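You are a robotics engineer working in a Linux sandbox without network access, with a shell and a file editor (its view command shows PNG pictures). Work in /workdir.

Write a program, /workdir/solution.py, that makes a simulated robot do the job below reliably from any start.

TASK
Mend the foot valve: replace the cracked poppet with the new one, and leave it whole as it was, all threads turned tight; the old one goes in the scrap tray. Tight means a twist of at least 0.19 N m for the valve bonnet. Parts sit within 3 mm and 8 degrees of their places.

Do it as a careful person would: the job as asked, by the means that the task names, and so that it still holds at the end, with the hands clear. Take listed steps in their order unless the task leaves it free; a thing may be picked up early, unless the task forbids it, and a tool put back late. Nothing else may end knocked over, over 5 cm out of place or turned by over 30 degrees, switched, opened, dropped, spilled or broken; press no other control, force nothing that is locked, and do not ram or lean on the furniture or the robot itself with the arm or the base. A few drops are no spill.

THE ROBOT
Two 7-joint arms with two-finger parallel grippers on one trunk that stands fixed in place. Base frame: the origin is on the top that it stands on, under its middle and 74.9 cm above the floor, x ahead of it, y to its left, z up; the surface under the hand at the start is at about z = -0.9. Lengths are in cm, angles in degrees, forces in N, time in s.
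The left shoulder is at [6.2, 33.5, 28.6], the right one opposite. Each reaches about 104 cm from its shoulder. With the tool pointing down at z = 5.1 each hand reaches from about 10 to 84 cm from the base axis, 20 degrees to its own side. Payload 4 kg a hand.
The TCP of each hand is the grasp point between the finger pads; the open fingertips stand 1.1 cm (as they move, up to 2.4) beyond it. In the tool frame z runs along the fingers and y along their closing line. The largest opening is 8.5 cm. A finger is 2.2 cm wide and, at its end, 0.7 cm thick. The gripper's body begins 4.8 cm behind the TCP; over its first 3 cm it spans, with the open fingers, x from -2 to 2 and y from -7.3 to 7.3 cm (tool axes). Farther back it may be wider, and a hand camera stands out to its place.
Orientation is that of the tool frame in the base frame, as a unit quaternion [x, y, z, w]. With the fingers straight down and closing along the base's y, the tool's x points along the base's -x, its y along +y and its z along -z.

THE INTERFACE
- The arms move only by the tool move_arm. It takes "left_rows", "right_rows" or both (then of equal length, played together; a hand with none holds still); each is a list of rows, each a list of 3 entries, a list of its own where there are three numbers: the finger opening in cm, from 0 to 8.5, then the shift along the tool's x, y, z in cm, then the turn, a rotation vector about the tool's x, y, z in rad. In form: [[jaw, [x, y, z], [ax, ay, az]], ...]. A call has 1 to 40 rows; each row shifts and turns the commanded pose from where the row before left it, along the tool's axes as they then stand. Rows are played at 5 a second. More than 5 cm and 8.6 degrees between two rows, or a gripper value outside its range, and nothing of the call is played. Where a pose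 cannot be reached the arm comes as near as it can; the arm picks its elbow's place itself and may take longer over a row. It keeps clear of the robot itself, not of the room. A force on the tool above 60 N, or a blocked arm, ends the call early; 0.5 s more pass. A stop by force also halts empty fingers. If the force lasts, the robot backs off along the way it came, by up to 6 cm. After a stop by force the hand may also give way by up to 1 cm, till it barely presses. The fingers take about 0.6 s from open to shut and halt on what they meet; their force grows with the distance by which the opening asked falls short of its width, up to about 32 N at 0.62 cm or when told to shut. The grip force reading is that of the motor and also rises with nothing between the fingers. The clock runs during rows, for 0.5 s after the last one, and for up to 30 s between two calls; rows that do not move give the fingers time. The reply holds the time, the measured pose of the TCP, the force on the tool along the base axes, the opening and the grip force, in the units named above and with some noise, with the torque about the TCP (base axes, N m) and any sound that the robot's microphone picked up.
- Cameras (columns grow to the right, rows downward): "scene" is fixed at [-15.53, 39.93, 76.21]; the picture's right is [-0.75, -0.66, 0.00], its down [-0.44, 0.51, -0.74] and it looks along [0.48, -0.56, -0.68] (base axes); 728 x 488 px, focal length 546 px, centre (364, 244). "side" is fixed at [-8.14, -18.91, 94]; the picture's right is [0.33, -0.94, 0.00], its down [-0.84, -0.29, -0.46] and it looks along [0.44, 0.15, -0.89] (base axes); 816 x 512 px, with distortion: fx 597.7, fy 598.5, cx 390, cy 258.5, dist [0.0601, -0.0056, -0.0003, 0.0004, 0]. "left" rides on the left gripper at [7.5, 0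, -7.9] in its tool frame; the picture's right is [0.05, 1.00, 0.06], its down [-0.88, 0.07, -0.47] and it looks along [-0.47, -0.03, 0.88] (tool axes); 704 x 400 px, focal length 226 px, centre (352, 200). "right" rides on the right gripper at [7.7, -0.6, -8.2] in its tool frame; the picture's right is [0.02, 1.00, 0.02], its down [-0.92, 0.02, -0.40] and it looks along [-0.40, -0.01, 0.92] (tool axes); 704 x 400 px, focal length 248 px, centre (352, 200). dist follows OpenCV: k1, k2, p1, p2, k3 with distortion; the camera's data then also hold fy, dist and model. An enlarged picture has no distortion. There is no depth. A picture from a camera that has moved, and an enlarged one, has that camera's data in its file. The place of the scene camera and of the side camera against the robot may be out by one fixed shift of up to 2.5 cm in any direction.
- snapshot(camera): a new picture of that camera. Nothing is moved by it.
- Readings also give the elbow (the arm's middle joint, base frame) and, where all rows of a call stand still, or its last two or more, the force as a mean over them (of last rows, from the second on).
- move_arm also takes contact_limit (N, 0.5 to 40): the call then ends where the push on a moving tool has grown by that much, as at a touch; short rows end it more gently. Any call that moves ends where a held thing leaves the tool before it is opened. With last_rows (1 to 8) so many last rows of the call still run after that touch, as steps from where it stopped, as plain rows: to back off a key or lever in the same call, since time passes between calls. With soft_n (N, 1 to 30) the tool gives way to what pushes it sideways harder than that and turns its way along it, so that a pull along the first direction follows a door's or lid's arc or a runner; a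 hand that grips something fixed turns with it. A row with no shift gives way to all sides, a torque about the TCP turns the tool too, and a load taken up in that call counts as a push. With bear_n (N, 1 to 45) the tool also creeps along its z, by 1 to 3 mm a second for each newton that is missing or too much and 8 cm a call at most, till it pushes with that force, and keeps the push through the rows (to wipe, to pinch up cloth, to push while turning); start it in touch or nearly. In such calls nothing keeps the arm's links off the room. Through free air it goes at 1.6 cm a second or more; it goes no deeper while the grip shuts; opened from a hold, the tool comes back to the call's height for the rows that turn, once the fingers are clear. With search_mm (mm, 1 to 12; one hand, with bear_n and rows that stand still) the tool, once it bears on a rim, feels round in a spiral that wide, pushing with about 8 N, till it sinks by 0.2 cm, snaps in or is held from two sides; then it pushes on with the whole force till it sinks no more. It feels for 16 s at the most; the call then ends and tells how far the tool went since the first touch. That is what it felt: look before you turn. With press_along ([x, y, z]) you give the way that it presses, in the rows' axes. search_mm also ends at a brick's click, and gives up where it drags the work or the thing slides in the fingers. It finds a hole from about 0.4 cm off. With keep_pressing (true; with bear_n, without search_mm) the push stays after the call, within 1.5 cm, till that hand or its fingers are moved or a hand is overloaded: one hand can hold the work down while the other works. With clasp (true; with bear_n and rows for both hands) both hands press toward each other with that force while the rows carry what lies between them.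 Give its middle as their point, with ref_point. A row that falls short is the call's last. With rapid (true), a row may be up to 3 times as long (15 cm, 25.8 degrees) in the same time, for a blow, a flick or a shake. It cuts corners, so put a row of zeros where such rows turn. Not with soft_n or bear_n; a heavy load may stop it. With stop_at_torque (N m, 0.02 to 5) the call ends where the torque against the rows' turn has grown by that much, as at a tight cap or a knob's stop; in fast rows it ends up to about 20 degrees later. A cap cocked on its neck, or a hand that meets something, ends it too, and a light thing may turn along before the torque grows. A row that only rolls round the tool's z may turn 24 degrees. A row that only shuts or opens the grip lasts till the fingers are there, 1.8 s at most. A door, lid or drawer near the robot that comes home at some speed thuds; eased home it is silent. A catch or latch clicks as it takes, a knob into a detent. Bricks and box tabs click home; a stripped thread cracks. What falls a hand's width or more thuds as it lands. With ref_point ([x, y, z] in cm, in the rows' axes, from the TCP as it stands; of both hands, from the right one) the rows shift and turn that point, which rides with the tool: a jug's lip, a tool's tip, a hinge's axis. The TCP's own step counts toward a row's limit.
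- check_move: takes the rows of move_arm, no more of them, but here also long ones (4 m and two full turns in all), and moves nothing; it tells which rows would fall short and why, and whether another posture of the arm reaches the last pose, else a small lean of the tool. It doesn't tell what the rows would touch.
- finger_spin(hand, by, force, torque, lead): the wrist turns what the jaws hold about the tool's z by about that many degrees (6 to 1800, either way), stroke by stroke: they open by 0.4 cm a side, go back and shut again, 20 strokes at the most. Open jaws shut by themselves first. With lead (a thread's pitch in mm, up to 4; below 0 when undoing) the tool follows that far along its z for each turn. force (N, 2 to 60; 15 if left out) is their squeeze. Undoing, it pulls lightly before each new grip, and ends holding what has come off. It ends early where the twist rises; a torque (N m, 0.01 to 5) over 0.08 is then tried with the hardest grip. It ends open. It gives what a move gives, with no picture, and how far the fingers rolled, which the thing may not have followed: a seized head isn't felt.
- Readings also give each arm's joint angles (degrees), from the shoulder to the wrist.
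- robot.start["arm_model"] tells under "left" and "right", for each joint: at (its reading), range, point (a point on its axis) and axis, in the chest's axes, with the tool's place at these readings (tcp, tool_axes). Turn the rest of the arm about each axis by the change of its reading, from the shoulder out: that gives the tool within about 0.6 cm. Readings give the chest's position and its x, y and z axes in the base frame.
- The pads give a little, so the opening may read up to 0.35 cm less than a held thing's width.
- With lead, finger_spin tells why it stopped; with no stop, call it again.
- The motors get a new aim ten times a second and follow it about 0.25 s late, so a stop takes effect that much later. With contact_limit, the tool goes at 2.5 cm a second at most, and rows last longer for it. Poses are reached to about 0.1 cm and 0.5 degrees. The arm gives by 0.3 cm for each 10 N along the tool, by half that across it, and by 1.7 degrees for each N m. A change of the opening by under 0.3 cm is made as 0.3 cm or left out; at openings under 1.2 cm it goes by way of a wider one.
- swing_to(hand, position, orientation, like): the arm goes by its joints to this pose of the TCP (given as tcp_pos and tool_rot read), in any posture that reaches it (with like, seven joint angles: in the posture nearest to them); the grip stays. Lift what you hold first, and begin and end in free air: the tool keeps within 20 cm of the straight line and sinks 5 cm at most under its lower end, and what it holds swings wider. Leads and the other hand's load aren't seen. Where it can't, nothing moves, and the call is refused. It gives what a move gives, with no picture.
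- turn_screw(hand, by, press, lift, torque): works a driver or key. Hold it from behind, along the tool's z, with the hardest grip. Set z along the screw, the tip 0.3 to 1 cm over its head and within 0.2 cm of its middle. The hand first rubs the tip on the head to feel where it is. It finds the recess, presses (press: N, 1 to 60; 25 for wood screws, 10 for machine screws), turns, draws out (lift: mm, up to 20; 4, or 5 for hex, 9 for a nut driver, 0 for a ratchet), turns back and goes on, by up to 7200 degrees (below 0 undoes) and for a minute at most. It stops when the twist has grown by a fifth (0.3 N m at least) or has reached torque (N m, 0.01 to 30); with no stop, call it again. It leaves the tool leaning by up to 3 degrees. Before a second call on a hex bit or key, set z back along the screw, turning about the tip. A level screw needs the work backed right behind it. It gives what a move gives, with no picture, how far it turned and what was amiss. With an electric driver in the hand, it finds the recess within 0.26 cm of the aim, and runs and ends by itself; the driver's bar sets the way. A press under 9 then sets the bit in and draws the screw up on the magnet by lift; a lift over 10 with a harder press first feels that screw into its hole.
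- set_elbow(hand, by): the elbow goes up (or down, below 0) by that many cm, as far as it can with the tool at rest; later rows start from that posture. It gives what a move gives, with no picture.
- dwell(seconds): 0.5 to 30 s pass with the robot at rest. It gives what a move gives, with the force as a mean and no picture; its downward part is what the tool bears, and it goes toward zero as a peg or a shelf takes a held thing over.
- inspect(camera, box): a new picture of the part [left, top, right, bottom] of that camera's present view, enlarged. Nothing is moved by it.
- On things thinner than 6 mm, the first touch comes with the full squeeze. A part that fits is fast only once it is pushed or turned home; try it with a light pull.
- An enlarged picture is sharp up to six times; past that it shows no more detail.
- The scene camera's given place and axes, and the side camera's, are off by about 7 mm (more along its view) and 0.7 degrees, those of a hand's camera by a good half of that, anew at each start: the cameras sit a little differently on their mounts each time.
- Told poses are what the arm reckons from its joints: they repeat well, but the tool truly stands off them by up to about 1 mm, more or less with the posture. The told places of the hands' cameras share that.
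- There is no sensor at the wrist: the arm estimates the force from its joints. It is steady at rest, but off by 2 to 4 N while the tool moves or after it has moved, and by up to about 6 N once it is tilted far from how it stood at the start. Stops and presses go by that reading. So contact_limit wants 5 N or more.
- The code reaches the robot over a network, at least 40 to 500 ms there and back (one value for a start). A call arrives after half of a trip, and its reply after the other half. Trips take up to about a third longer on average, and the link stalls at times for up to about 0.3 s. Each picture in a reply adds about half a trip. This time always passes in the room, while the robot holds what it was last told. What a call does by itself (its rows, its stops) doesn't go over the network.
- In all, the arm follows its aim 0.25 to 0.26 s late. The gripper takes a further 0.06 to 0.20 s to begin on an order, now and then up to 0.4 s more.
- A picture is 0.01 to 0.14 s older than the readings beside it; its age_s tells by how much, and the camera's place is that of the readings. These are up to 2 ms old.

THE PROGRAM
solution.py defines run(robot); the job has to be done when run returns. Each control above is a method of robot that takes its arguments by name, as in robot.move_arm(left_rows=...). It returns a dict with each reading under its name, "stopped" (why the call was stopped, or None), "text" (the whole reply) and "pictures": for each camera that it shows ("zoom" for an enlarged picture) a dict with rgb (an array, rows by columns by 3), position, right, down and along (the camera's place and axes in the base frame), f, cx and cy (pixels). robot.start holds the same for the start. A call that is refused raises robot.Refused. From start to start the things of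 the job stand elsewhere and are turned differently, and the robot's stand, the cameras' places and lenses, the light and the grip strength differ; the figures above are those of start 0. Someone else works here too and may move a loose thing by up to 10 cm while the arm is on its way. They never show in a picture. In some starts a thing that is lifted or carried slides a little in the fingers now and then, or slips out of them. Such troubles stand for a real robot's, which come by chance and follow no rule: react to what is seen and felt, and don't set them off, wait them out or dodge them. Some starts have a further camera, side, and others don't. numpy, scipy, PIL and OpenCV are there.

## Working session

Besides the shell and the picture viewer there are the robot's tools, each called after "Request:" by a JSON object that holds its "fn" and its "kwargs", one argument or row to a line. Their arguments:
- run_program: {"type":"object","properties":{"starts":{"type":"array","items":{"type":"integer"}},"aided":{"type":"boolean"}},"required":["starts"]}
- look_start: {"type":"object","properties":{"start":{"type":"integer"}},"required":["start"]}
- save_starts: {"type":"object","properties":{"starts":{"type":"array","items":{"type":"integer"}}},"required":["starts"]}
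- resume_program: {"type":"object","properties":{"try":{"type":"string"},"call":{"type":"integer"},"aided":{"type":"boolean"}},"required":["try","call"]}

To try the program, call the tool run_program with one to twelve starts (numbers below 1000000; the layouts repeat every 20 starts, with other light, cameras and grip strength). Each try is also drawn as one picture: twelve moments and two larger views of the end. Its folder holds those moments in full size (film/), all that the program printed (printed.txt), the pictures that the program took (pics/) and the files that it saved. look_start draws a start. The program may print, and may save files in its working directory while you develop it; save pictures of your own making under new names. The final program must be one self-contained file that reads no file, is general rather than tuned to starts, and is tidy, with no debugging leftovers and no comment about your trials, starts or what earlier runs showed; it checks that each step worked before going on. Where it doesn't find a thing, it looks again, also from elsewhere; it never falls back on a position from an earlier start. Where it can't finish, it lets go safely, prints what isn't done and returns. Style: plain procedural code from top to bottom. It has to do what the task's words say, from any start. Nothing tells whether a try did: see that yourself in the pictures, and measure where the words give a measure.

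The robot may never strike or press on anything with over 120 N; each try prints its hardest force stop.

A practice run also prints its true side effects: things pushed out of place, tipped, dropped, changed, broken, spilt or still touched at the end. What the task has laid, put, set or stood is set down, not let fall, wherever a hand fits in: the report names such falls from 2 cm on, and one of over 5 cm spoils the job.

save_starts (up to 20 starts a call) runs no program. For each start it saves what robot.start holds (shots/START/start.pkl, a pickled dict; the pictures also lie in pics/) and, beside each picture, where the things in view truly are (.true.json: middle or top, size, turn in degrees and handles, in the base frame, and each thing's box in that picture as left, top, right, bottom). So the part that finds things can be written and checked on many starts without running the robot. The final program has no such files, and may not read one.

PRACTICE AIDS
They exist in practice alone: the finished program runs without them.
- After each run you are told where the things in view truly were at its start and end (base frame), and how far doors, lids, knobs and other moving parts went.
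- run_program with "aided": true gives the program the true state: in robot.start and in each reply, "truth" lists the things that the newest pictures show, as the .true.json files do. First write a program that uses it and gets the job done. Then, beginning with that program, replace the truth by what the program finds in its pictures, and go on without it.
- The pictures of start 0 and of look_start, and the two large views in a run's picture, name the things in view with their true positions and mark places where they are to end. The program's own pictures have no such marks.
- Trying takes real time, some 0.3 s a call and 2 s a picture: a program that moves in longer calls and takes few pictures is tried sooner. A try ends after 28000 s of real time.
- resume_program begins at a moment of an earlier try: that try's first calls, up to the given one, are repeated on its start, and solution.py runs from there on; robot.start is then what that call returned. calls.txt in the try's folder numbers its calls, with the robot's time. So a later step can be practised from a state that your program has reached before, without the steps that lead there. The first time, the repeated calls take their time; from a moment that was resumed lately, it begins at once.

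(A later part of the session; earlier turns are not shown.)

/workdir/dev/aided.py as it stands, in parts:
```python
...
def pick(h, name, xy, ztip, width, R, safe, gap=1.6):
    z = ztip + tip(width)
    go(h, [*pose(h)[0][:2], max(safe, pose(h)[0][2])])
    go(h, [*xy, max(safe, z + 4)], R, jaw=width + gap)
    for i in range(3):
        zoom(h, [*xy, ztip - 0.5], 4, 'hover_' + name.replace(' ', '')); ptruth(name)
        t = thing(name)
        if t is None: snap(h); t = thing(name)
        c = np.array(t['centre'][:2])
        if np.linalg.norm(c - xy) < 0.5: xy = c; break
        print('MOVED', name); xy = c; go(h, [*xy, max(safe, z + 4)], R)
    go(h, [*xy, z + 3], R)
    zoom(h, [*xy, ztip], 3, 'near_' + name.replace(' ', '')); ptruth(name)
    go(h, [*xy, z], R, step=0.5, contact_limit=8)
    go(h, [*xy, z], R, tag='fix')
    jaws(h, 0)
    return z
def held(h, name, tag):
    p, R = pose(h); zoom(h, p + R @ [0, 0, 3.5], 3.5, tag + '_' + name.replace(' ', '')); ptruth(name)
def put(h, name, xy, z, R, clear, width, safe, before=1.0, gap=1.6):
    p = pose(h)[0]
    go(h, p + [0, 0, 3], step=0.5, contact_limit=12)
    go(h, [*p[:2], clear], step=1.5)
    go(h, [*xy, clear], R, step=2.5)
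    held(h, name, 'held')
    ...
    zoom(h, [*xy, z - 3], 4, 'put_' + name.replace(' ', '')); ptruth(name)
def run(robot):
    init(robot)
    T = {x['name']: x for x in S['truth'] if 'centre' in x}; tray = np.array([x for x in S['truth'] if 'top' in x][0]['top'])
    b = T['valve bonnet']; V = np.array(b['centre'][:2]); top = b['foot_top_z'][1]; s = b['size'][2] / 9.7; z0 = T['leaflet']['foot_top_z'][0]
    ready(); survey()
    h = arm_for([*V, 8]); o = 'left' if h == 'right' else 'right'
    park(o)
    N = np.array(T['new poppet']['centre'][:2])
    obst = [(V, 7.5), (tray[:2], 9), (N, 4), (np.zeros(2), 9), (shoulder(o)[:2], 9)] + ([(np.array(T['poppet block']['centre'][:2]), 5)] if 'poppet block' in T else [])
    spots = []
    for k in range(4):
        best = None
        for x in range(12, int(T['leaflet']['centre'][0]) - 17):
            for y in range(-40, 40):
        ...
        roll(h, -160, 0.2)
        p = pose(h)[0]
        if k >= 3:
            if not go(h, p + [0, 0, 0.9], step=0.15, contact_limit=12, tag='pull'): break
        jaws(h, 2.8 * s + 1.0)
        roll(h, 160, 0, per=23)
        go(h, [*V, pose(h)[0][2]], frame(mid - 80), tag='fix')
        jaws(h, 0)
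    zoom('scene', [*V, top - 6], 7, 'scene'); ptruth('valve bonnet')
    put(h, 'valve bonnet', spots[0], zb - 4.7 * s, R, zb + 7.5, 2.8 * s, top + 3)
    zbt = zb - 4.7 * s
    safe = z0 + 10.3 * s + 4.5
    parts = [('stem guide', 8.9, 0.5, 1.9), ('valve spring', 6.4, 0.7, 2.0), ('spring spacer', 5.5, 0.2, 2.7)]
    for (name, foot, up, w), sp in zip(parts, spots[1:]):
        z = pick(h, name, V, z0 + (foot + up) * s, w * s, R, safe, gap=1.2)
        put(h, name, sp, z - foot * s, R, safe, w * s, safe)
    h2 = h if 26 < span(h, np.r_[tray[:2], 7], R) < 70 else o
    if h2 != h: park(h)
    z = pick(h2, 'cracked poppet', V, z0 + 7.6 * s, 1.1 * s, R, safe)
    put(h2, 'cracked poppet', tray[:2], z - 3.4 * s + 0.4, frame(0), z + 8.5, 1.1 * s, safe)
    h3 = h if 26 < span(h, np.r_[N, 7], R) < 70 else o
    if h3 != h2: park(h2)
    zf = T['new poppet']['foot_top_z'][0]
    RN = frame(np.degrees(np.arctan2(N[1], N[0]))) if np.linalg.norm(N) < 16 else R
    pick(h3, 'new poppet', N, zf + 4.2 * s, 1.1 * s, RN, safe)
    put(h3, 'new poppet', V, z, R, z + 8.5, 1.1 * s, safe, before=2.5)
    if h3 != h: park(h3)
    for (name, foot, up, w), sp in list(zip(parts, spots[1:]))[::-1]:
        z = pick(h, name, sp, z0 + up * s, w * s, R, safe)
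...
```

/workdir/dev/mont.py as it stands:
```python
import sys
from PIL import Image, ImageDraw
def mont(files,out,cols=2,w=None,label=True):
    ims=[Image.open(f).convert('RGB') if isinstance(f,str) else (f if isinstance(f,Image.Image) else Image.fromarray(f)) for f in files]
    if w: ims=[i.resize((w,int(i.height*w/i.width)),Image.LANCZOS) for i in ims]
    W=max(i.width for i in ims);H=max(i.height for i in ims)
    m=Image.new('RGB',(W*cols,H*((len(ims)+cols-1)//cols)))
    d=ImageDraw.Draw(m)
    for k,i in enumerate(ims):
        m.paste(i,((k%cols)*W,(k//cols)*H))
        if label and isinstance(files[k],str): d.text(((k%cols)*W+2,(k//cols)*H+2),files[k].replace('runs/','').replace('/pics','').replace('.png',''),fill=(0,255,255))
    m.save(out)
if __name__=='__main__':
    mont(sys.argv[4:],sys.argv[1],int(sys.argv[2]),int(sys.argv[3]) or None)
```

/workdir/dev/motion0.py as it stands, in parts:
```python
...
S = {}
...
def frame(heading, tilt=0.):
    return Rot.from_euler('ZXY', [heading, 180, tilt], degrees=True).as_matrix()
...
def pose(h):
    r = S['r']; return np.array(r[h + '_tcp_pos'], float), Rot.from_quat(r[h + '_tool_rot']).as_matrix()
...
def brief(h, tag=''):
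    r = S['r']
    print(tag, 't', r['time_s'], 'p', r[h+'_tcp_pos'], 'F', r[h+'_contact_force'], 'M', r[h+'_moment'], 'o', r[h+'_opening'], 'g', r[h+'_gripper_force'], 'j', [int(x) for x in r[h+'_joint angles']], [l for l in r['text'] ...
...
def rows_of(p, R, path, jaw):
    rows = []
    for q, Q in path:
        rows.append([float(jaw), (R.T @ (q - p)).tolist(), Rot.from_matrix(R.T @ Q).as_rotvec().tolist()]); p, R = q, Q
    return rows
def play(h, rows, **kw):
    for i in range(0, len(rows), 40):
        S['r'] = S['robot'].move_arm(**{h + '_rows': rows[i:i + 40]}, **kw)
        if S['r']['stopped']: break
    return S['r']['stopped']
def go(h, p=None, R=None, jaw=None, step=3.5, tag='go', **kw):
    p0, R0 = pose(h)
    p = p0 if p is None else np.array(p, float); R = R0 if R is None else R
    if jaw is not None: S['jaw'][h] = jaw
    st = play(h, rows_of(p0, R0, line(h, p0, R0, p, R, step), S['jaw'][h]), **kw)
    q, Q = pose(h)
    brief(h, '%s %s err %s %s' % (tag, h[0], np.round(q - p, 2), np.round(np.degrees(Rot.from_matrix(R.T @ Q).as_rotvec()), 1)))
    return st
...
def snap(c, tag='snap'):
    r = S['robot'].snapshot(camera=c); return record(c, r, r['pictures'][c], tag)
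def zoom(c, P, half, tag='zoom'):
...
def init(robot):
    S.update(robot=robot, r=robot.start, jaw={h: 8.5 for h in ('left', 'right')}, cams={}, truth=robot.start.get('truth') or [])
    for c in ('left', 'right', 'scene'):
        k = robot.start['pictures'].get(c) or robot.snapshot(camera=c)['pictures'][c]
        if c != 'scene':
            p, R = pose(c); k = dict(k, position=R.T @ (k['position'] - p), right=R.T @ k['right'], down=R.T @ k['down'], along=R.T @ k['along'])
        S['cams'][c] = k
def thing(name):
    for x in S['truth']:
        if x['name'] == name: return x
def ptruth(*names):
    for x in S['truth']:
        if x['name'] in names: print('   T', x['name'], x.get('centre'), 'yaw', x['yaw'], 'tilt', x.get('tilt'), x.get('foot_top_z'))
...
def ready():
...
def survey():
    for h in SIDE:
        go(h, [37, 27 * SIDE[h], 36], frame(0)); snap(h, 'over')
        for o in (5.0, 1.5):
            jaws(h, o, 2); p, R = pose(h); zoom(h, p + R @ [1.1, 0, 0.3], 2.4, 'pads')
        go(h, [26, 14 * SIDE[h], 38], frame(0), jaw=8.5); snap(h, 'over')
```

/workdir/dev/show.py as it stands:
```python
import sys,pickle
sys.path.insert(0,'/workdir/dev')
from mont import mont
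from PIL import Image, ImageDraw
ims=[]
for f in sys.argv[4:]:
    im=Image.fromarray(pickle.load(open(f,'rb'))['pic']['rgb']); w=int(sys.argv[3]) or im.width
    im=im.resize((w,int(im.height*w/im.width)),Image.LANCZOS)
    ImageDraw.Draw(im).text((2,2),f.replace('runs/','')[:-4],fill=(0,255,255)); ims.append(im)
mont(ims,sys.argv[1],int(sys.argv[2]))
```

View /tmp/m.png

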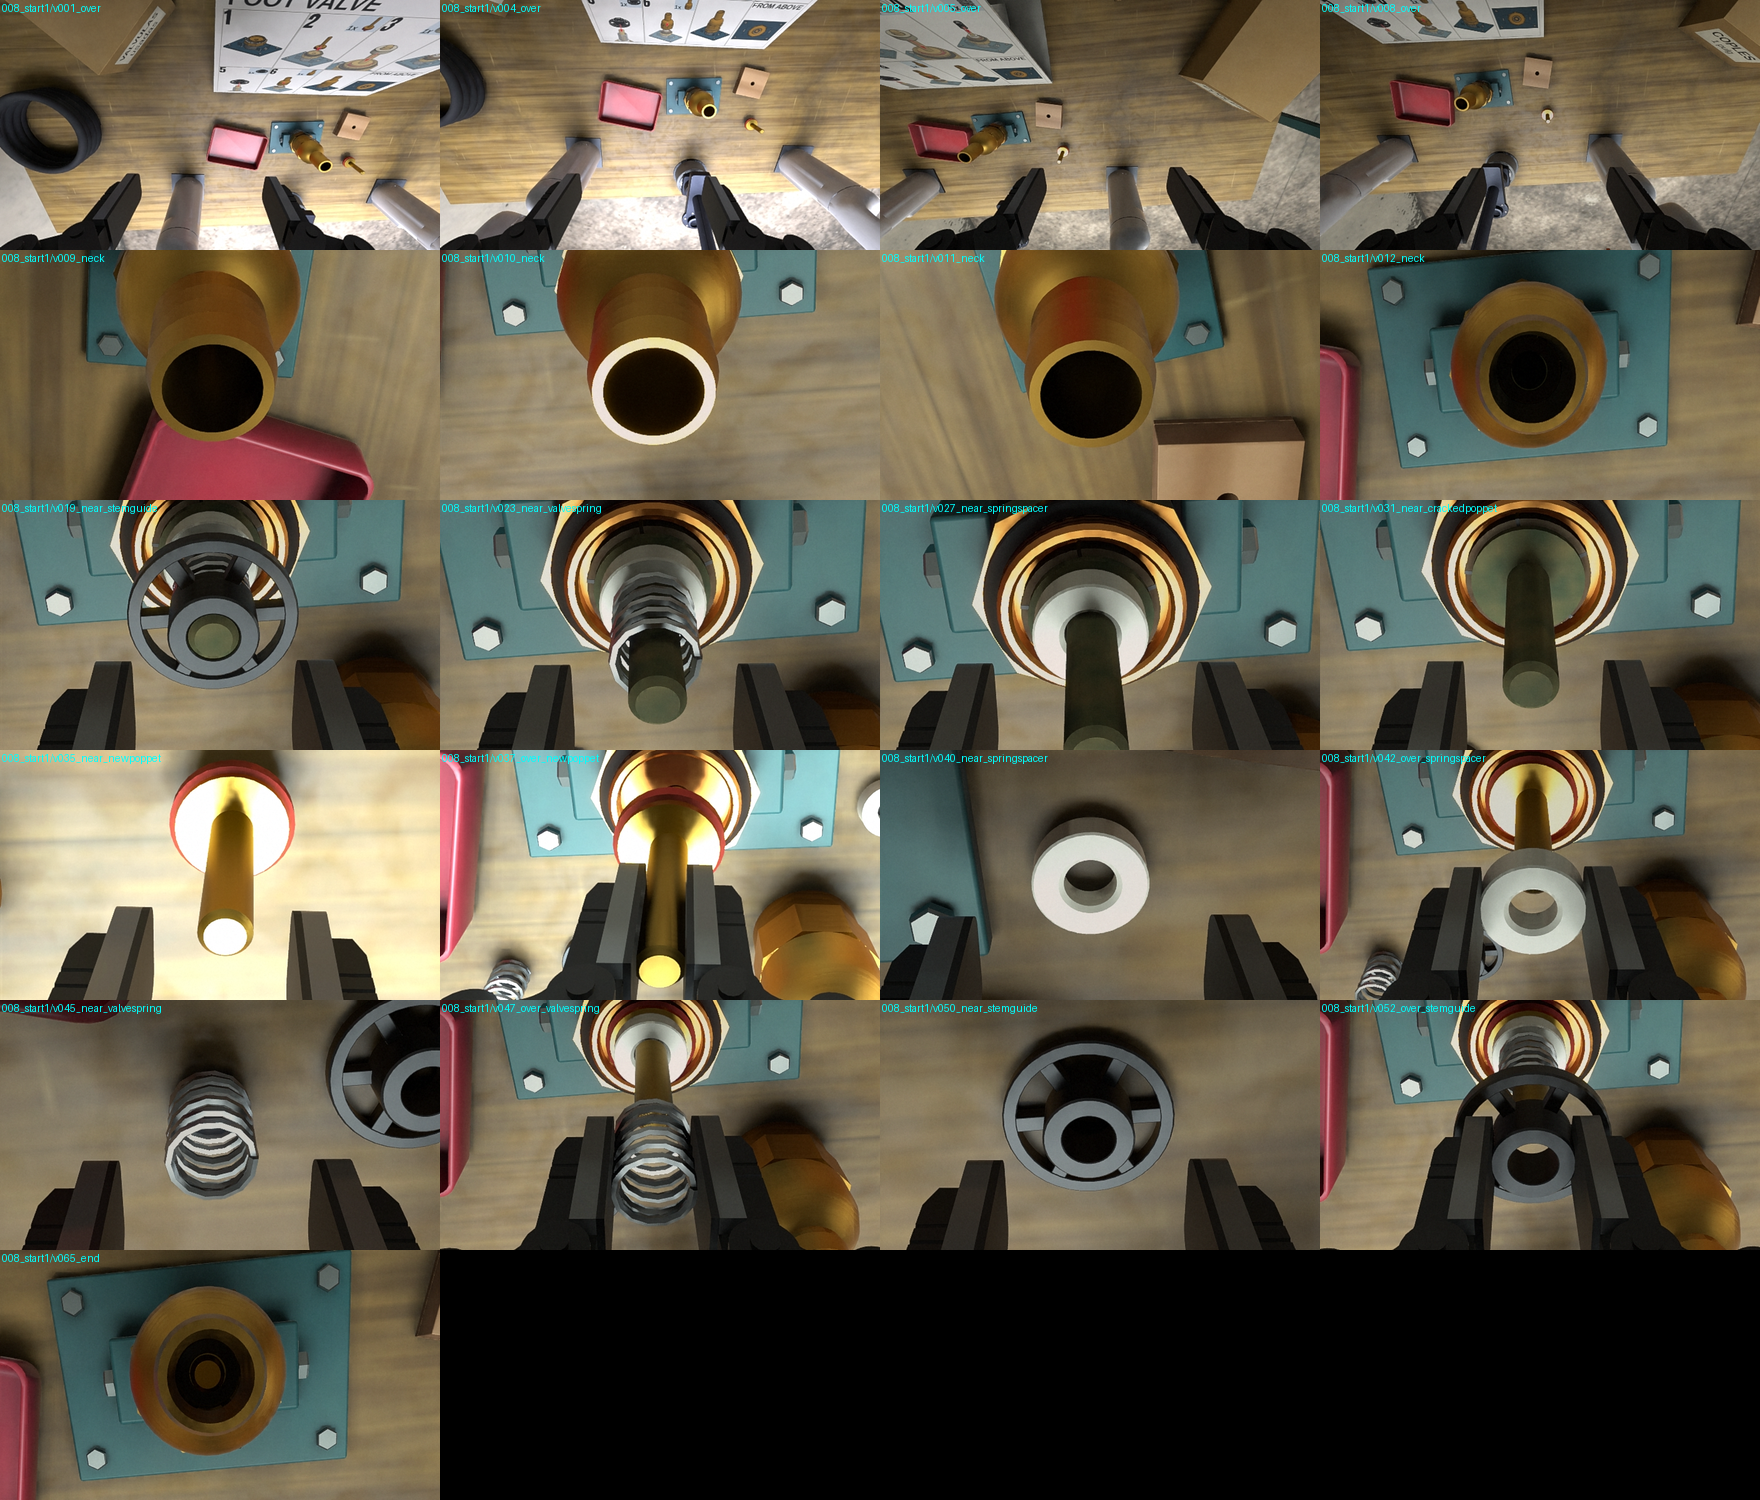

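```bash
cd /workdir
python3 - <<'EOF'
s=open('dev/motion0.py').read()
s=s.replace("UP = np","import builtins\ndef print(*a):\n    with open('log.txt','a') as f: builtins.print(*a,file=f)\nclass Abort(Exception): pass\nUP = np",1)
s=s.replace("        if S['r']['stopped']: break\n","        if S['r']['stopped']: break\n    st = S['r']['stopped']\n    if st and 'as much as was asked' not in st and 'torque grew' not in st: builtins.print(S['r']['time_s'], st[:150])\n")
open('dev/motion0.py','w').write(s)
s=open('dev/aided.py').read()
s=s.replace("print('MOVED', name);","builtins.print('MOVED', name, S['r']['time_s'], xy, c); print('MOVED', name);")
s=s.replace("    for i in range(3):\n        zoom(h, [*xy, ztip - 0.5], 4,","    for i in range(3):\n        zoom(h, [*xy, ztip - 0.5], 6,")
s=s.replace("tag + '_' + name.replace(' ', '')); ptruth(name)\n","tag + '_' + name.replace(' ', '')); ptruth(name)\n    if S['r'][h + '_opening'] < 0.5:\n        go(h, [*p[:2], 25], jaw=8.5); snap(h, 'lost'); t = thing(name); builtins.print('LOST', t)\n        if t: go(h, [*t['centre'][:2], 20]); zoom(h, t['centre'], 6, 'lost_' + name.replace(' ', ''))\n        raise Abort\n")
s=s.replace("    h3 = h if","    go(h2, [*V, z + 3], R); zoom(h2, [*V, z0 + 5], 3.5, 'seat')\n    go(h2, [*V, 36], frame(0), jaw=8.5); snap(h2, 'parked'); zoom(h2, [*V, z0], 16, 'parked')\n    h3 = h if")
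s=s.replace("        zoom('scene', [*V, top - 6], 7, 'scene'); ptruth('valve bonnet')\n        jaws","        jaws")
s=s.replace("def run(robot):","def run(robot):\n    try: job(robot)\n    except Abort: pass\ndef job(robot):")
s=s.replace("    T = {x['name']: x for x in S['truth'] if 'centre' in x}; tray","    t0 = S['truth']; ready(); survey(); S['truth'] = t0 + S['truth']\n    if not S['truth']: builtins.print('no truth'); return\n    T = {x['name']: x for x in S['truth'] if 'centre' in x}; tray").replace("    ready(); survey()\n","")
open('dev/aided.py','w').write(s)
EOF
cat dev/motion0.py dev/aided.py > solution.py
```

```text
(no output)
```

Request:
{"fn": "run_program", "kwargs": {
  "starts": [0,2,3,4,5,6,7,8,9,10],
  "aided": true
}}

```text
start 0: the program ran to its end; ended at 445 s after 312 calls; force stops 0; side effects: none; picture: runs/009_start0/film.png
truly, at the start (base frame, cm): new poppet middle [31.7, 0.0, 2.5], turned 153.0 degrees; stem guide middle [23.5, -7.7, 8.6], turned -87.0 degrees; valve bonnet middle [23.5, -7.7, 8.6], turned -87.0 degrees; scrap tray top [19.9, 13.5, -0.5], turned -99.0 degrees; leaflet middle [48.5, -2.6, 12.7], turned -86.0 degrees; float arm carton middle [59.8, -42.6, 5.4], turned -25.0 degrees; poppet block middle [31.5, -22.1, 2.4], turned -97.0 degrees; check valve carton middle [50.9, 35.7, 5.4], turned -116.0 degrees
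truly, at the end (base frame, cm): new poppet middle [23.5, -7.7, 6.0], turned 151.0 degrees; spring spacer middle [23.5, -7.7, 5.0], turned -87.0 degrees; valve spring middle [23.6, -7.7, 6.7], turned -87.0 degrees; stem guide middle [23.5, -7.7, 8.6], turned -87.0 degrees; valve bonnet middle [23.5, -7.7, 8.6], turned 13.0 degrees; cracked poppet middle [19.9, 13.6, 2.9], turned -88.0 degrees; scrap tray top [19.9, 13.5, -0.5], turned -99.0 degrees; poppet block middle [31.5, -22.1, 2.4], turned -97.0 degrees; scrap tray middle [19.9, 13.5, 0.6], turned -99.0 degrees; leaflet middle [48.5, -2.6, 12.7], turned -86.0 degrees; coupling carton middle [35.6, -65.7, 9.8], turned -116.0 degrees; float arm carton middle [59.8, -42.6, 5.4], turned -25.0 degrees

start 2: the program ran to its end; ended at 390 s after 265 calls; force stops 0; side effects: none; picture: runs/009_start2/film.png
truly, at the start (base frame, cm): new poppet middle [19.4, 12.0, 4.0], turned 83.0 degrees; stem guide middle [22.9, 6.6, 9.4], turned -89.0 degrees; valve bonnet middle [22.9, 6.6, 9.4], turned -89.0 degrees; cracked poppet middle [22.9, 6.6, 6.7], turned -89.0 degrees; scrap tray top [18.6, 32.2, 0.1], turned -90.0 degrees; check valve carton middle [47.4, 42.6, 10.2], turned -147.0 degrees; leaflet middle [48.6, 0.6, 13.0], turned -89.0 degrees; suction hose coil middle [31.0, 67.8, 3.6], turned -54.0 degrees; poppet block middle [20.4, -13.1, 0.8], turned -88.0 degrees; scrap tray middle [18.6, 32.2, 1.2], turned -90.0 degrees
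truly, at the end (base frame, cm): new poppet middle [22.8, 6.6, 6.7], turned 83.0 degrees; spring spacer middle [22.9, 6.6, 5.8], turned -89.0 degrees; valve spring middle [22.8, 6.6, 7.5], turned -89.0 degrees; stem guide middle [21.1, -5.0, 0.4], turned -92.0 degrees; valve bonnet middle [30.1, 17.0, 4.6], turned 157.0 degrees; cracked poppet middle [18.6, 32.3, 3.6], turned -89.0 degrees; scrap tray top [18.6, 32.2, 0.1], turned -90.0 degrees; poppet block middle [20.4, -13.1, 0.8], turned -88.0 degrees; leaflet middle [48.6, 0.6, 13.0], turned -89.0 degrees; check valve carton middle [47.4, 42.6, 10.2], turned -147.0 degrees; scrap tray middle [18.6, 32.2, 1.2], turned -90.0 degrees; suction hose coil middle [31.0, 67.8, 3.6], turned -54.0 degrees
LOST {'name': 'stem guide', 'centre': [21.1, -5.0, 0.4], 'size': [4.2, 4.2, 1.4], 'yaw': -92.0, 'tilt': 0, 'foot_top_z': [-0.3, 1.1]}

start 3: the program ran to its end; ended at 447 s after 309 calls; force stops 0; side effects: none; picture: runs/009_start3/film.png
truly, at the start (base frame, cm): new poppet middle [20.2, -11.1, 3.4], turned 72.0 degrees; stem guide middle [29.0, -8.7, 9.6], turned -96.0 degrees; valve bonnet middle [29.0, -8.7, 9.7], turned -96.0 degrees; scrap tray top [22.1, 10.0, 0.3], turned -95.0 degrees; poppet block middle [34.3, -33.7, 1.0], turned -121.0 degrees; scrap tray middle [22.1, 10.0, 1.4], turned -95.0 degrees; leaflet middle [56.7, -14.8, 12.3], turned -92.0 degrees; float arm carton middle [55.2, -54.5, 6.1], turned -62.0 degrees
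truly, at the end (base frame, cm): new poppet middle [29.0, -8.7, 6.9], turned 72.0 degrees; spring spacer middle [29.0, -8.7, 6.0], turned -96.0 degrees; valve spring middle [29.0, -8.7, 7.7], turned -97.0 degrees; stem guide middle [29.0, -8.7, 9.6], turned -96.0 degrees; valve bonnet middle [29.0, -8.7, 9.7], turned 30.0 degrees; cracked poppet middle [22.2, 10.0, 3.8], turned -96.0 degrees; scrap tray top [22.1, 10.0, 0.3], turned -95.0 degrees; scrap tray middle [22.1, 10.0, 1.4], turned -95.0 degrees; poppet block middle [34.3, -33.7, 1.0], turned -121.0 degrees; leaflet middle [56.7, -14.8, 12.3], turned -92.0 degrees; float arm carton middle [55.2, -54.5, 6.1], turned -62.0 degrees; coupling carton middle [31.2, -71.8, 6.1], turned -92.0 degrees

start 4: the program ran to its end; ended at 547 s after 327 calls; force stops 0; side effects: none; picture: runs/009_start4/film.png
truly, at the start (base frame, cm): new poppet middle [33.1, -16.7, 2.5], turned 139.0 degrees; valve bonnet middle [23.9, -9.4, 8.5], turned -93.0 degrees; scrap tray top [23.8, 13.5, -0.5], turned -134.0 degrees; leaflet middle [56.1, -14.4, 11.4], turned -102.0 degrees; poppet block middle [19.2, -30.3, 2.4], turned -121.0 degrees; float arm carton middle [50.7, -54.8, 9.3], turned -100.0 degrees; check valve carton middle [57.4, 33.2, 7.5], turned -63.0 degrees; scrap tray middle [23.8, 13.5, 0.5], turned -134.0 degrees
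truly, at the end (base frame, cm): new poppet middle [23.9, -9.4, 5.9], turned 139.0 degrees; spring spacer middle [23.9, -9.4, 5.0], turned -93.0 degrees; valve spring middle [23.9, -9.4, 6.6], turned -94.0 degrees; stem guide middle [23.9, -9.4, 8.5], turned -98.0 degrees; valve bonnet middle [23.9, -9.4, 8.5], turned 46.0 degrees; cracked poppet middle [23.7, 13.5, 2.9], turned -93.0 degrees; scrap tray top [23.8, 13.5, -0.5], turned -134.0 degrees; poppet block middle [19.2, -30.3, 2.4], turned -121.0 degrees; scrap tray middle [23.8, 13.5, 0.5], turned -134.0 degrees; float arm carton middle [50.7, -54.8, 9.3], turned -100.0 degrees; coupling carton middle [28.5, -70.6, 9.3], turned -128.0 degrees; leaflet middle [56.1, -14.4, 11.4], turned -102.0 degrees

start 5: the program ran to its end; ended at 441 s after 305 calls; force stops 0; side effects: none; picture: runs/009_start5/film.png
truly, at the start (base frame, cm): new poppet middle [39.5, -25.0, 3.0], turned 159.0 degrees; stem guide middle [27.2, -8.4, 9.3], turned -96.0 degrees; valve bonnet middle [27.2, -8.4, 9.3], turned -96.0 degrees; cracked poppet middle [27.2, -8.4, 6.5], turned -96.0 degrees; scrap tray top [20.4, 14.9, -0.2], turned -77.0 degrees; float arm carton middle [52.0, -49.4, 8.2], turned 41.0 degrees; poppet block middle [37.3, -18.6, 0.5], turned -63.0 degrees; leaflet middle [59.7, -6.4, 12.2], turned -109.0 degrees
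truly, at the end (base frame, cm): new poppet middle [27.2, -8.4, 6.5], turned 159.0 degrees; spring spacer middle [27.2, -8.4, 5.6], turned -97.0 degrees; stem guide middle [27.2, -8.4, 9.3], turned -99.0 degrees; valve bonnet middle [27.2, -8.4, 9.5], turned -63.0 degrees; cracked poppet middle [20.4, 14.9, 3.4], turned -96.0 degrees; scrap tray top [20.4, 14.9, -0.2], turned -77.0 degrees; poppet block middle [37.3, -18.6, 0.5], turned -63.0 degrees; scrap tray middle [20.4, 14.9, 0.9], turned -77.0 degrees; float arm carton middle [52.0, -49.4, 8.2], turned 41.0 degrees; coupling carton middle [27.9, -68.1, 10.4], turned -128.0 degrees; leaflet middle [59.7, -6.4, 12.2], turned -109.0 degrees

start 6: the program ran to its end; ended at 402 s after 294 calls; force stops 0; side effects: none; picture: runs/009_start6/film.png
truly, at the start (base frame, cm): new poppet middle [4.6, 10.6, 2.8], turned 45.0 degrees; valve bonnet middle [14.3, 4.2, 8.8], turned -87.0 degrees; scrap tray top [28.0, 24.5, -0.2], turned -92.0 degrees; leaflet middle [48.0, 4.5, 11.7], turned -78.0 degrees; check valve carton middle [46.0, 45.4, 5.3], turned -116.0 degrees; poppet block middle [21.4, -12.9, 0.4], turned -123.0 degrees; scrap tray middle [28.0, 24.5, 0.9], turned -92.0 degrees; float arm carton middle [45.1, -32.7, 5.3], turned -104.0 degrees; suction hose coil middle [18.3, 69.2, 3.0], turned -62.0 degrees
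truly, at the end (base frame, cm): new poppet middle [14.3, 4.2, 6.1], turned -14.0 degrees; spring spacer middle [14.3, 4.2, 5.2], turned -87.0 degrees; stem guide middle [14.2, 4.2, 8.8], turned -92.0 degrees; valve bonnet middle [14.3, 4.2, 9.0], turned 41.0 degrees; cracked poppet middle [28.0, 24.6, 3.2], turned -95.0 degrees; scrap tray top [28.0, 24.5, -0.2], turned -92.0 degrees; poppet block middle [21.4, -12.9, 0.4], turned -123.0 degrees; check valve carton middle [46.0, 45.4, 5.3], turned -116.0 degrees; scrap tray middle [28.0, 24.5, 0.9], turned -92.0 degrees; leaflet middle [48.0, 4.5, 11.7], turned -78.0 degrees

start 7: the program ran to its end; ended at 506 s after 317 calls; force stops 0; side effects: none; picture: runs/009_start7/film.png
truly, at the start (base frame, cm): new poppet middle [12.8, -20.5, 2.8], turned 47.0 degrees; stem guide middle [20.9, 2.6, 9.0], turned -84.0 degrees; valve bonnet middle [20.9, 2.6, 9.0], turned -84.0 degrees; scrap tray top [29.4, 24.1, -0.3], turned -90.0 degrees; leaflet middle [53.9, 11.3, 12.5], turned -90.0 degrees; poppet block middle [25.6, -15.9, 0.4], turned -99.0 degrees; float arm carton middle [59.8, -37.8, 5.7], turned -136.0 degrees; scrap tray middle [29.4, 24.1, 0.9], turned -90.0 degrees; check valve carton middle [50.8, 45.7, 5.7], turned -94.0 degrees
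truly, at the end (base frame, cm): new poppet middle [20.9, 2.6, 6.3], turned 47.0 degrees; spring spacer middle [20.9, 2.6, 5.4], turned -83.0 degrees; stem guide middle [20.9, 2.6, 9.0], turned -84.0 degrees; valve bonnet middle [20.9, 2.6, 9.0], turned -74.0 degrees; scrap tray top [29.4, 24.1, -0.3], turned -90.0 degrees; poppet block middle [25.6, -15.9, 0.4], turned -99.0 degrees; scrap tray middle [29.4, 24.1, 0.9], turned -90.0 degrees; check valve carton middle [50.8, 45.7, 5.7], turned -94.0 degrees; leaflet middle [53.9, 11.3, 12.5], turned -90.0 degrees

start 8: the program ran to its end; ended at 397 s after 239 calls; force stops 0; side effects: none; picture: runs/009_start8/film.png
truly, at the start (base frame, cm): new poppet middle [33.4, -9.6, 2.5], turned 78.0 degrees; stem guide middle [24.4, -10.7, 8.4], turned -90.0 degrees; valve bonnet middle [24.4, -10.7, 8.4], turned -90.0 degrees; scrap tray top [21.4, 12.3, -0.5], turned -52.0 degrees; check valve carton middle [53.2, 22.7, 5.6], turned -80.0 degrees; leaflet middle [50.3, -14.5, 12.3], turned -85.0 degrees; float arm carton middle [56.2, -53.5, 5.6], turned -115.0 degrees; coupling carton middle [38.5, -70.1, 5.6], turned -118.0 degrees; poppet block middle [33.0, -19.6, 2.4], turned -95.0 degrees; scrap tray middle [21.4, 12.3, 0.6], turned -52.0 degrees
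truly, at the end (base frame, cm): new poppet middle [24.4, -10.7, 5.8], turned 74.0 degrees; spring spacer middle [24.5, -10.7, 4.9], turned -89.0 degrees; valve spring middle [34.3, -5.5, 0.4], turned -90.0 degrees; stem guide middle [18.9, -22.0, -0.2], turned -90.0 degrees; valve bonnet middle [12.0, -9.0, 3.9], turned 3.0 degrees; cracked poppet middle [21.3, 12.3, 2.9], turned -89.0 degrees; scrap tray top [21.4, 12.3, -0.5], turned -52.0 degrees; leaflet middle [50.3, -14.5, 12.3], turned -85.0 degrees; poppet block middle [33.0, -19.6, 2.4], turned -95.0 degrees; scrap tray middle [21.4, 12.3, 0.6], turned -52.0 degrees; check valve carton middle [53.2, 22.7, 5.6], turned -80.0 degrees; float arm carton middle [56.2, -53.5, 5.6], turned -115.0 degrees; coupling carton middle [38.5, -70.1, 5.6], turned -118.0 degrees
LOST {'name': 'valve spring', 'centre': [34.3, -5.5, 0.4], 'size': [2.0, 2.0, 2.4], 'yaw': -90.0, 'tilt': 0, 'foot_top_z': [-0.8, 1.6]}

start 9: the program ran to its end; ended at 92 s after 67 calls; force stops 0; side effects: none; picture: runs/009_start9/film.png
truly, at the start (base frame, cm): new poppet middle [23.9, -22.9, 2.9], turned -103.0 degrees; stem guide middle [15.2, -26.3, 9.1], turned -94.0 degrees; valve bonnet middle [15.2, -26.3, 9.1], turned -94.0 degrees; cracked poppet middle [15.2, -26.3, 6.4], turned -94.0 degrees; scrap tray top [20.2, -5.0, -0.2], turned -93.0 degrees; check valve carton middle [49.4, 14.8, 5.5], turned -152.0 degrees; leaflet middle [46.3, -28.0, 13.0], turned -87.0 degrees; scrap tray middle [20.2, -5.0, 0.9], turned -93.0 degrees; float arm carton middle [46.4, -67.8, 5.5], turned -104.0 degrees; poppet block middle [26.2, -37.9, 2.8], turned -80.0 degrees
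truly, at the end (base frame, cm): new poppet middle [23.9, -22.9, 2.9], turned -103.0 degrees; stem guide middle [15.2, -26.3, 9.1], turned -94.0 degrees; valve bonnet middle [15.2, -26.3, 9.1], turned -94.0 degrees; cracked poppet middle [15.2, -26.3, 6.4], turned -94.0 degrees; scrap tray top [20.2, -5.0, -0.2], turned -93.0 degrees; poppet block middle [26.2, -37.9, 2.8], turned -80.0 degrees; scrap tray middle [20.2, -5.0, 0.9], turned -93.0 degrees; leaflet middle [46.3, -28.0, 13.0], turned -87.0 degrees; float arm carton middle [46.4, -67.8, 5.5], turned -104.0 degrees
LOST {'name': 'valve bonnet', 'centre': [15.2, -26.3, 9.1], 'size': [5.7, 5.7, 9.9], 'yaw': -94.0, 'tilt': 0, 'foot_top_z': [4.2, 14.0]}

start 10: the program crashed; ended at 266 s after 181 calls; force stops 0; side effects: none; picture: runs/009_start10/film.png
truly, at the start (base frame, cm): 
truly, at the end (base frame, cm): 
Traceback (most recent call last):
  File "solution.py", line 152, in run
    try: job(robot)
         ~~~^^^^^^^
  File "solution.py", line 211, in job
    pick(h3, 'new poppet', N, zf + 4.2 * s, 1.1 * s, RN, safe)
    ~~~~^^^^^^^^^^^^^^^^^^^^^^^^^^^^^^^^^^^^^^^^^^^^^^^^^^^^^^
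  File "solution.py", line 121, in pick
    c = np.array(t['centre'][:2])
                 ~^^^^^^^^^^
TypeError: 'NoneType' object is not subscriptable
```

```bash
cd /workdir; f() { sed 's/the force on the tool changed.*/touch/; s/ j \[[^]]*\]//; s/; the commanded pose.*//' | cut -c1-260; }; for s in 2 8; do echo == $s; tail -13 runs/009_start$s/log.txt | head -11| f; done; for s in 5 6; do echo == $s; grep -E '^(roll 160|spin)' runs/009_start$s/log.txt | tail -4 | f; done; echo == 9; grep -n -A14 spots runs/009_start9/log.txt | cut -c1-260 | sed 's/ F \[.*g [0-9.]*//'; echo == 10; grep "new poppet" runs/009_start10/log.txt
```

```text
== 2
go r err [-0.02 -0.06 -0.09] [ 0.3  0.1 -0.2] t 374.0 p [15.98, -4.06, 14.62] F [0.2, 1.1, 1.1] M [-0.33, -0.03, -0.05] o 3.55 g 0.0 []
   T stem guide [16.0, -4.0, 0.4] yaw -89.0 tilt 0 [-0.3, 1.1]
go r err [ 0.05 -0.02  0.05] [ 0.   0.  -0.2] t 375.6 p [16.05, -4.02, 5.66] F [0.5, -0.8, -0.2] M [0.1, 0.0, 0.06] o 3.55 g 0.1 []
   T stem guide [21.1, -5.0, 0.4] yaw -92.0 tilt 0 [-0.3, 1.1]
go r err [-0.04 -0.04 -0.06] [ 0.  -0.   0.3] t 378.0 p [15.96, -4.04, 2.55] F [0.1, -0.5, 1.4] M [0.06, -0.01, 0.08] o 3.55 g 0.0 []
fix r err [0.03 0.04 0.04] [ 0.1  0.  -0.3] t 378.9 p [16.03, -3.96, 2.65] F [-0.5, -1.1, 0.6] M [0.14, 0.0, -0.14] o 3.55 g 0.0 []
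jaws 0.0 t 380.2 p [16.03, -3.96, 2.64] F [-0.5, -1.2, 0.6] M [0.15, 0.0, -0.14] o 0.0 g 26.5 []
go r err [ 0.   -0.01  0.04] [0. 0. 0.] t 382.3 p [16.03, -3.97, 5.68] F [1.4, 0.1, -1.7] M [-0.09, 0.04, -0.1] o 0.0 g 26.6 []
go r err [0.02 0.   0.02] [0. 0. 0.] t 384.7 p [16.05, -3.96, 14.73] F [0.6, 0.0, -1.8] M [-0.03, 0.01, -0.23] o 0.0 g 27.2 []
go r err [ 0.05  0.01 -0.17] [-0.3 -0.   0.2] t 386.6 p [22.95, 6.61, 14.54] F [0.2, -1.3, 0.4] M [0.07, -0.29, 0.09] o 0.0 g 26.8 []
   T stem guide [21.1, -5.0, 0.4] yaw -92.0 tilt 0 [-0.3, 1.1]
== 8
go l err [ 0.01 -0.   -0.05] [-0.1 -0.1 -0. ] t 378.7 p [31.01, -0.0, 13.63] F [0.4, -0.2, 0.0] M [0.12, 0.09, 0.05] o 3.55 g 0.2 []
   T valve spring [31.0, 0.0, 0.4] yaw -90.0 tilt 0 [-0.8, 1.6]
go l err [-0.02 -0.03 -0.08] [ 0.1 -0.1 -0.1] t 380.8 p [30.98, -0.03, 5.19] F [0.2, -1.4, 1.0] M [0.43, 0.06, 0.22] o 3.55 g 0.0 []
   T valve spring [34.3, -5.5, 0.4] yaw -90.0 tilt 0 [-0.8, 1.6]
go l err [ 0.01 -0.06 -0.03] [-0.2  0.2  0.3] t 383.5 p [31.01, -0.06, 2.24] F [0.6, -1.2, 1.3] M [0.24, 0.07, 0.19] o 3.55 g 0.0 []
fix l err [0.03 0.02 0.05] [ 0.1 -0.1 -0.1] t 384.7 p [31.03, 0.02, 2.32] F [0.5, -1.5, 1.7] M [0.41, 0.1, 0.1] o 3.55 g 0.0 []
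jaws 0.0 t 386.2 p [31.02, 0.01, 2.3] F [0.5, -1.7, 1.7] M [0.43, 0.1, 0.09] o 0.0 g 32.0 []
go l err [0.   0.04 0.05] [0. 0. 0.] t 388.2 p [31.02, 0.05, 5.35] F [0.0, -1.0, 0.3] M [0.27, -0.02, -0.14] o 0.0 g 32.1 []
go l err [-0.03  0.    0.08] [0. 0. 0.] t 390.3 p [30.99, 0.01, 13.76] F [-0.4, -0.5, -0.8] M [0.18, 0.02, -0.1] o 0.0 g 32.1 []
go l err [ 0.04  0.03 -0.12] [ 0.2 -0.1 -0.1] t 392.4 p [24.44, -10.67, 13.56] F [0.0, -0.5, -0.2] M [0.22, 0.21, 0.1] o 0.0 g 32.3 []
   T valve spring [34.3, -5.5, 0.4] yaw -90.0 tilt 0 [-0.8, 1.6]
== 5
roll 160 t 403.8 p [27.22, -8.34, 14.32] F [-0.9, 0.5, -0.4] M [0.11, -0.45, 0.13] o 2.88 g 34.6 []
roll 160 t 416.9 p [27.21, -8.34, 14.35] F [-2.4, 2.7, -0.9] M [-0.11, -0.48, 0.07] o 3.12 g 34.9 []
roll 160 t 424.0 p [27.26, -8.35, 14.41] F [-0.5, 0.3, 0.3] M [0.2, -0.5, 0.05] o 2.88 g 34.5 ['stopped in row 4 (left hand): the torque grew by the amount asked
spin t 437.5 p [27.24, -8.37, 14.39] F [-0.3, 1.3, -1.2] M [-0.28, -0.26, 0.0] o 4.48 g 0.1 ['fingers rolled: 60.0', 'strokes: 2']
== 6
roll 160 t 372.1 p [14.29, 4.16, 14.36] F [2.0, 1.0, 1.4] M [-0.05, 0.28, 0.07] o 3.0 g 27.0 []
roll 160 t 383.1 p [14.32, 4.09, 14.35] F [3.3, -1.3, 1.1] M [-0.31, 0.18, 0.14] o 2.76 g 27.1 []
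roll 160 t 391.9 p [14.34, 4.16, 14.38] F [1.4, -0.3, 0.4] M [0.05, 0.1, 0.28] o 3.0 g 26.9 ['stopped in row 11 (right hand): the torque grew by the amount asked
spin t 398.1 p [14.32, 4.14, 14.33] F [1.4, 0.0, 0.8] M [-0.05, 0.28, 0.16] o 4.56 g 0.1 ['fingers rolled: 60.0', 'strokes: 1']
== 9
17:spots [array([ 12., -15.]), array([ 28., -16.]), array([ 28., -29.]), array([ 20., -17.])] arm left
18-go l err [0.55 2.05 0.73] [ 0.1 -0.1 -3.1] t 42.4 p [15.75, -24.25, 19.73] j [66, 45, -29, 64, 21, 75, -35] []
19-go l err [0.58 1.87 0.75] [ 0.2 -0.2 69.6] t 43.8 p [15.78, -24.43, 19.75] j [67, 45, -27, 63, 19, 75, -41] []
20-go l err [0.58 1.88 0.74] [ 3.000e-01 -1.000e-01  1.496e+02] t 45.1 p [15.78, -24.42, 19.74] j [67, 45, -27, 63, 19, 75, -41] []
21-go l err [ 7.24  4.05 -1.26] [ 0.2 -0.2 69.6] t 46.3 p [15.78, -24.42, 19.74] j [67, 45, -27, 63, 19, 75, -41] []
22-go l err [0.58 1.88 0.74] [ 0.2 -0.2 69.6] t 47.6 p [15.78, -24.42, 19.74] j [67, 45, -27, 63, 19, 75, -41] []
23-go l err [0. 0. 0.] [0. 0. 0.] t 48.6 p [15.78, -24.42, 19.74] j [67, 45, -27, 63, 19, 75, -41] []
24-go l err [0.58 1.88 1.74] [ -0.   -0.3 -10.4] t 50.0 p [15.78, -24.42, 19.74] j [67, 45, -27, 63, 19, 75, -41] []
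25-   T valve bonnet [15.2, -26.3, 9.1] yaw -94.0 tilt 0 [4.2, 14.0]
26-go l err [0.36 1.28 2.13] [ 0.1 -0.2 -6.9] t 51.3 p [15.56, -25.02, 18.53] j [67, 46, -28, 63, 20, 74, -38] []
27-   T valve bonnet [15.2, -26.3, 9.1] yaw -94.0 tilt 0 [4.2, 14.0]
28-go l err [0.38 1.29 5.16] [-0.1 -0.1 -6.9] t 52.6 p [15.58, -25.01, 18.56] j [67, 46, -28, 63, 20, 74, -38] []
29-fix l err [0.38 1.29 5.15] [-0.1 -0.1 -6.9] t 53.6 p [15.58, -25.01, 18.55] j [67, 46, -28, 63, 20, 74, -38] []
30-jaws 0.0 t 55.0 p [15.58, -25.01, 18.55] j [67, 46, -28, 63, 20, 74, -38] []
31-roll -160 t 59.8 p [15.61, -25.03, 18.6] j [90, 44, 21, 64, -15, 73, -175] []
== 10
```

```bash
cd /workdir
python3 -c "
import pickle,glob
for f in sorted(glob.glob('runs/009_start10/v*.pkl'))[3:40:4]:
    print(f,[(x['name'],x.get('centre'),x.get('tilt'),x['yaw'],x.get('foot_top_z')) for x in pickle.load(open(f,'rb'))['truth'] if x['name'] in('new poppet','valve bonnet')])
"; tail -3 runs/009_start10/log.txt | cut -c1-200;  python3 dev/mont.py /tmp/m.png 2 0 $(ls runs/009_start9/film/* | sed -n 8p) $(ls runs/009_start10/film/* | tail -1) $(ls runs/009_start10/pics/*left.png | sed -n 3p) $(ls runs/009_start10/pics/*right.png | sed -n 3p)
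```

```text
runs/009_start10/v004_over.pkl []
runs/009_start10/v008_over.pkl [('new poppet', [5.1, -9.3, 0.9], 103, -125.0, [-1.9, 3.7]), ('valve bonnet', [21.5, 3.5, 9.4], 0, -88.0, [4.4, 14.4])]
runs/009_start10/v012_neck.pkl [('new poppet', [5.1, -9.3, 0.9], 103, -125.0, [-1.9, 3.7]), ('valve bonnet', [21.5, 3.5, 9.4], 0, -88.0, [4.4, 14.4])]
runs/009_start10/v016_held_valvebonnet.pkl []
runs/009_start10/v020_held_stemguide.pkl [('new poppet', [5.1, -9.3, 0.9], 103, -125.0, [-1.9, 3.7]), ('valve bonnet', [21.1, -8.9, 4.6], 0, -153.0, [-0.4, 9.6])]
runs/009_start10/v024_held_valvespring.pkl [('new poppet', [5.1, -9.3, 0.9], 103, -125.0, [-1.9, 3.7]), ('valve bonnet', [21.1, -8.9, 4.6], 0, -153.0, [-0.4, 9.6])]
runs/009_start10/v028_held_springspacer.pkl [('new poppet', [5.1, -9.3, 0.9], 103, -125.0, [-1.9, 3.7]), ('valve bonnet', [21.1, -8.9, 4.6], 0, -153.0, [-0.4, 9.6])]
runs/009_start10/v032_held_crackedpoppet.pkl [('new poppet', [5.1, -9.3, 0.9], 103, -125.0, [-1.9, 3.7]), ('valve bonnet', [21.1, -8.9, 4.6], 0, -153.0, [-0.4, 9.6])]
runs/009_start10/v036_parked.pkl [('new poppet', [5.1, -9.3, 0.9], 103, -125.0, [-1.9, 3.7]), ('valve bonnet', [21.1, -8.9, 4.6], 0, -153.0, [-0.4, 9.6])]
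go r err [ 0.14 -0.04  0.1 ] [0.1 0.  0. ] t 260.2 p [34.14, -42.04, 38.1] F [-0.8, 1.9, 1.1] M [-0.25, -0.18, -0.18] o 8.52 g 0.1 j [94, -39, 59, 96, 33, 103, -32] []
go l err [0. 0. 0.] [ 0.1 -0.  -0. ] t 261.0 p [33.89, 42.01, 37.89] F [2.5, -1.3, 2.1] M [-0.03, 0.42, 0.05] o 8.52 g 0.0 j [17, -4, 32, 96, 2, 86, 15] []
go l err [ 0.05 -0.05 -0.03] [-0.2 -0.  -0.2] t 265.6 p [5.15, -9.35, 14.69] F [2.0, -0.3, -2.3] M [-0.04, 0.36, 0.08] o 2.81 g 0.1 j [71, 29, -27, 104, 16, 50, -45] []
```

View /tmp/m.png

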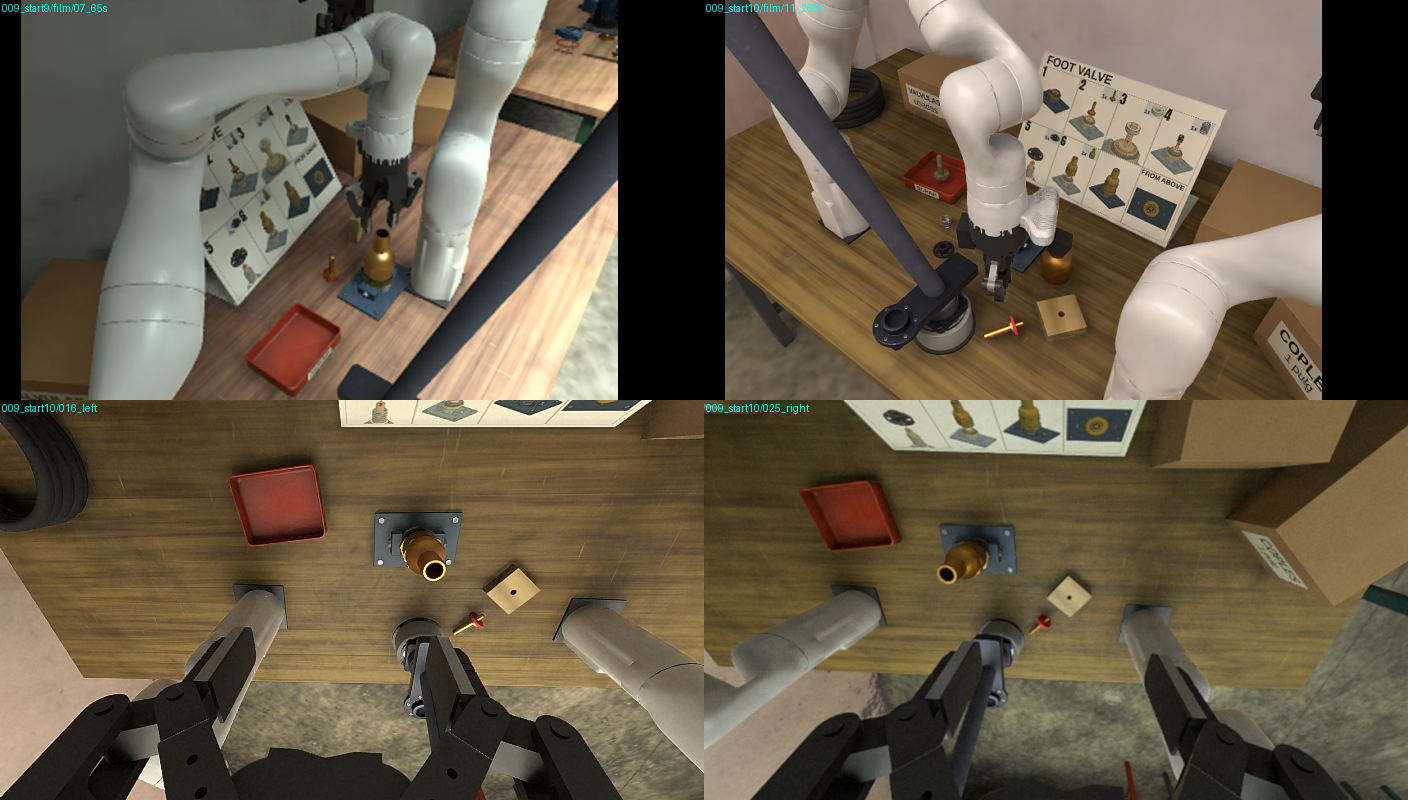

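```bash
cd /workdir; cat dev/motion0.py > solution.py; cat >> solution.py <<'EOF'
def fk(h,q):
    d=S['robot'].start; m=d['arm_model'][h]; R=np.eye(3); t=np.zeros(3)
    for a,p,ax,x in zip(m['at'],m['point'],m['axis'],q):
        r=Rot.from_rotvec(np.array(ax)*np.radians(x-a)).as_matrix(); p=np.array(p)
        t=t+R@(p-r@p); R=R@r
    return R@m['tcp']+t+d['chest position'], R@np.array(m['tool_axes']).T
def swing(h,q):
    p,R=fk(h,q)
    try:
        S['r']=S['robot'].swing_to(hand=h,position=p.tolist(),orientation=Rot.from_matrix(R).as_quat().tolist(),like=list(q)); brief(h,'swing')
    except S['robot'].Refused as e: print('refused',q,e)
def ok(h,p,R,away):
    p=np.array(p,float); p0,R0=pose(h)
    r=S['robot'].check_move(**{h+'_rows':rows_of(p0,R0,[(p+away+[0,0,7],R),(p+[0,0,7],R),(p,R)],4)})
    return '#' if r['text'].startswith('every') else '.'
def probe(h,p,c):
    a=np.degrees(np.arctan2(p[1]-c[1],p[0]-c[0])); away=10*np.array([np.cos(np.radians(a)),np.sin(np.radians(a)),0])
    print(p,'away %d'%a,' '.join('t%d '%t+''.join(ok(h,p,frame(a+d,t),away) for d in range(-120,121,30)) for t in (0,-7,-15)))
def run(robot):
    init(robot); ready()
    go('left',[28,0,28],frame(0))
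    for q in ([36,-30,70,100,30,100,0],[36,-55,70,100,50,100,0],[-54,15,0,70,0,95,0]):
        swing('right',q)
        for p in ([15.2,-26.3,13.5],[15.2,-26.3,7.5],[12.4,-26.7,6]): probe('left',p,(6,-33))
    for p in ([10.4,2.4,6.5],[5.1,-9.3,2.3],[14.3,4.2,13],[14.3,4.2,7.5],[8,0,2.3]): probe('left',p,(0,0))
EOF
```

```text
(no output)
```

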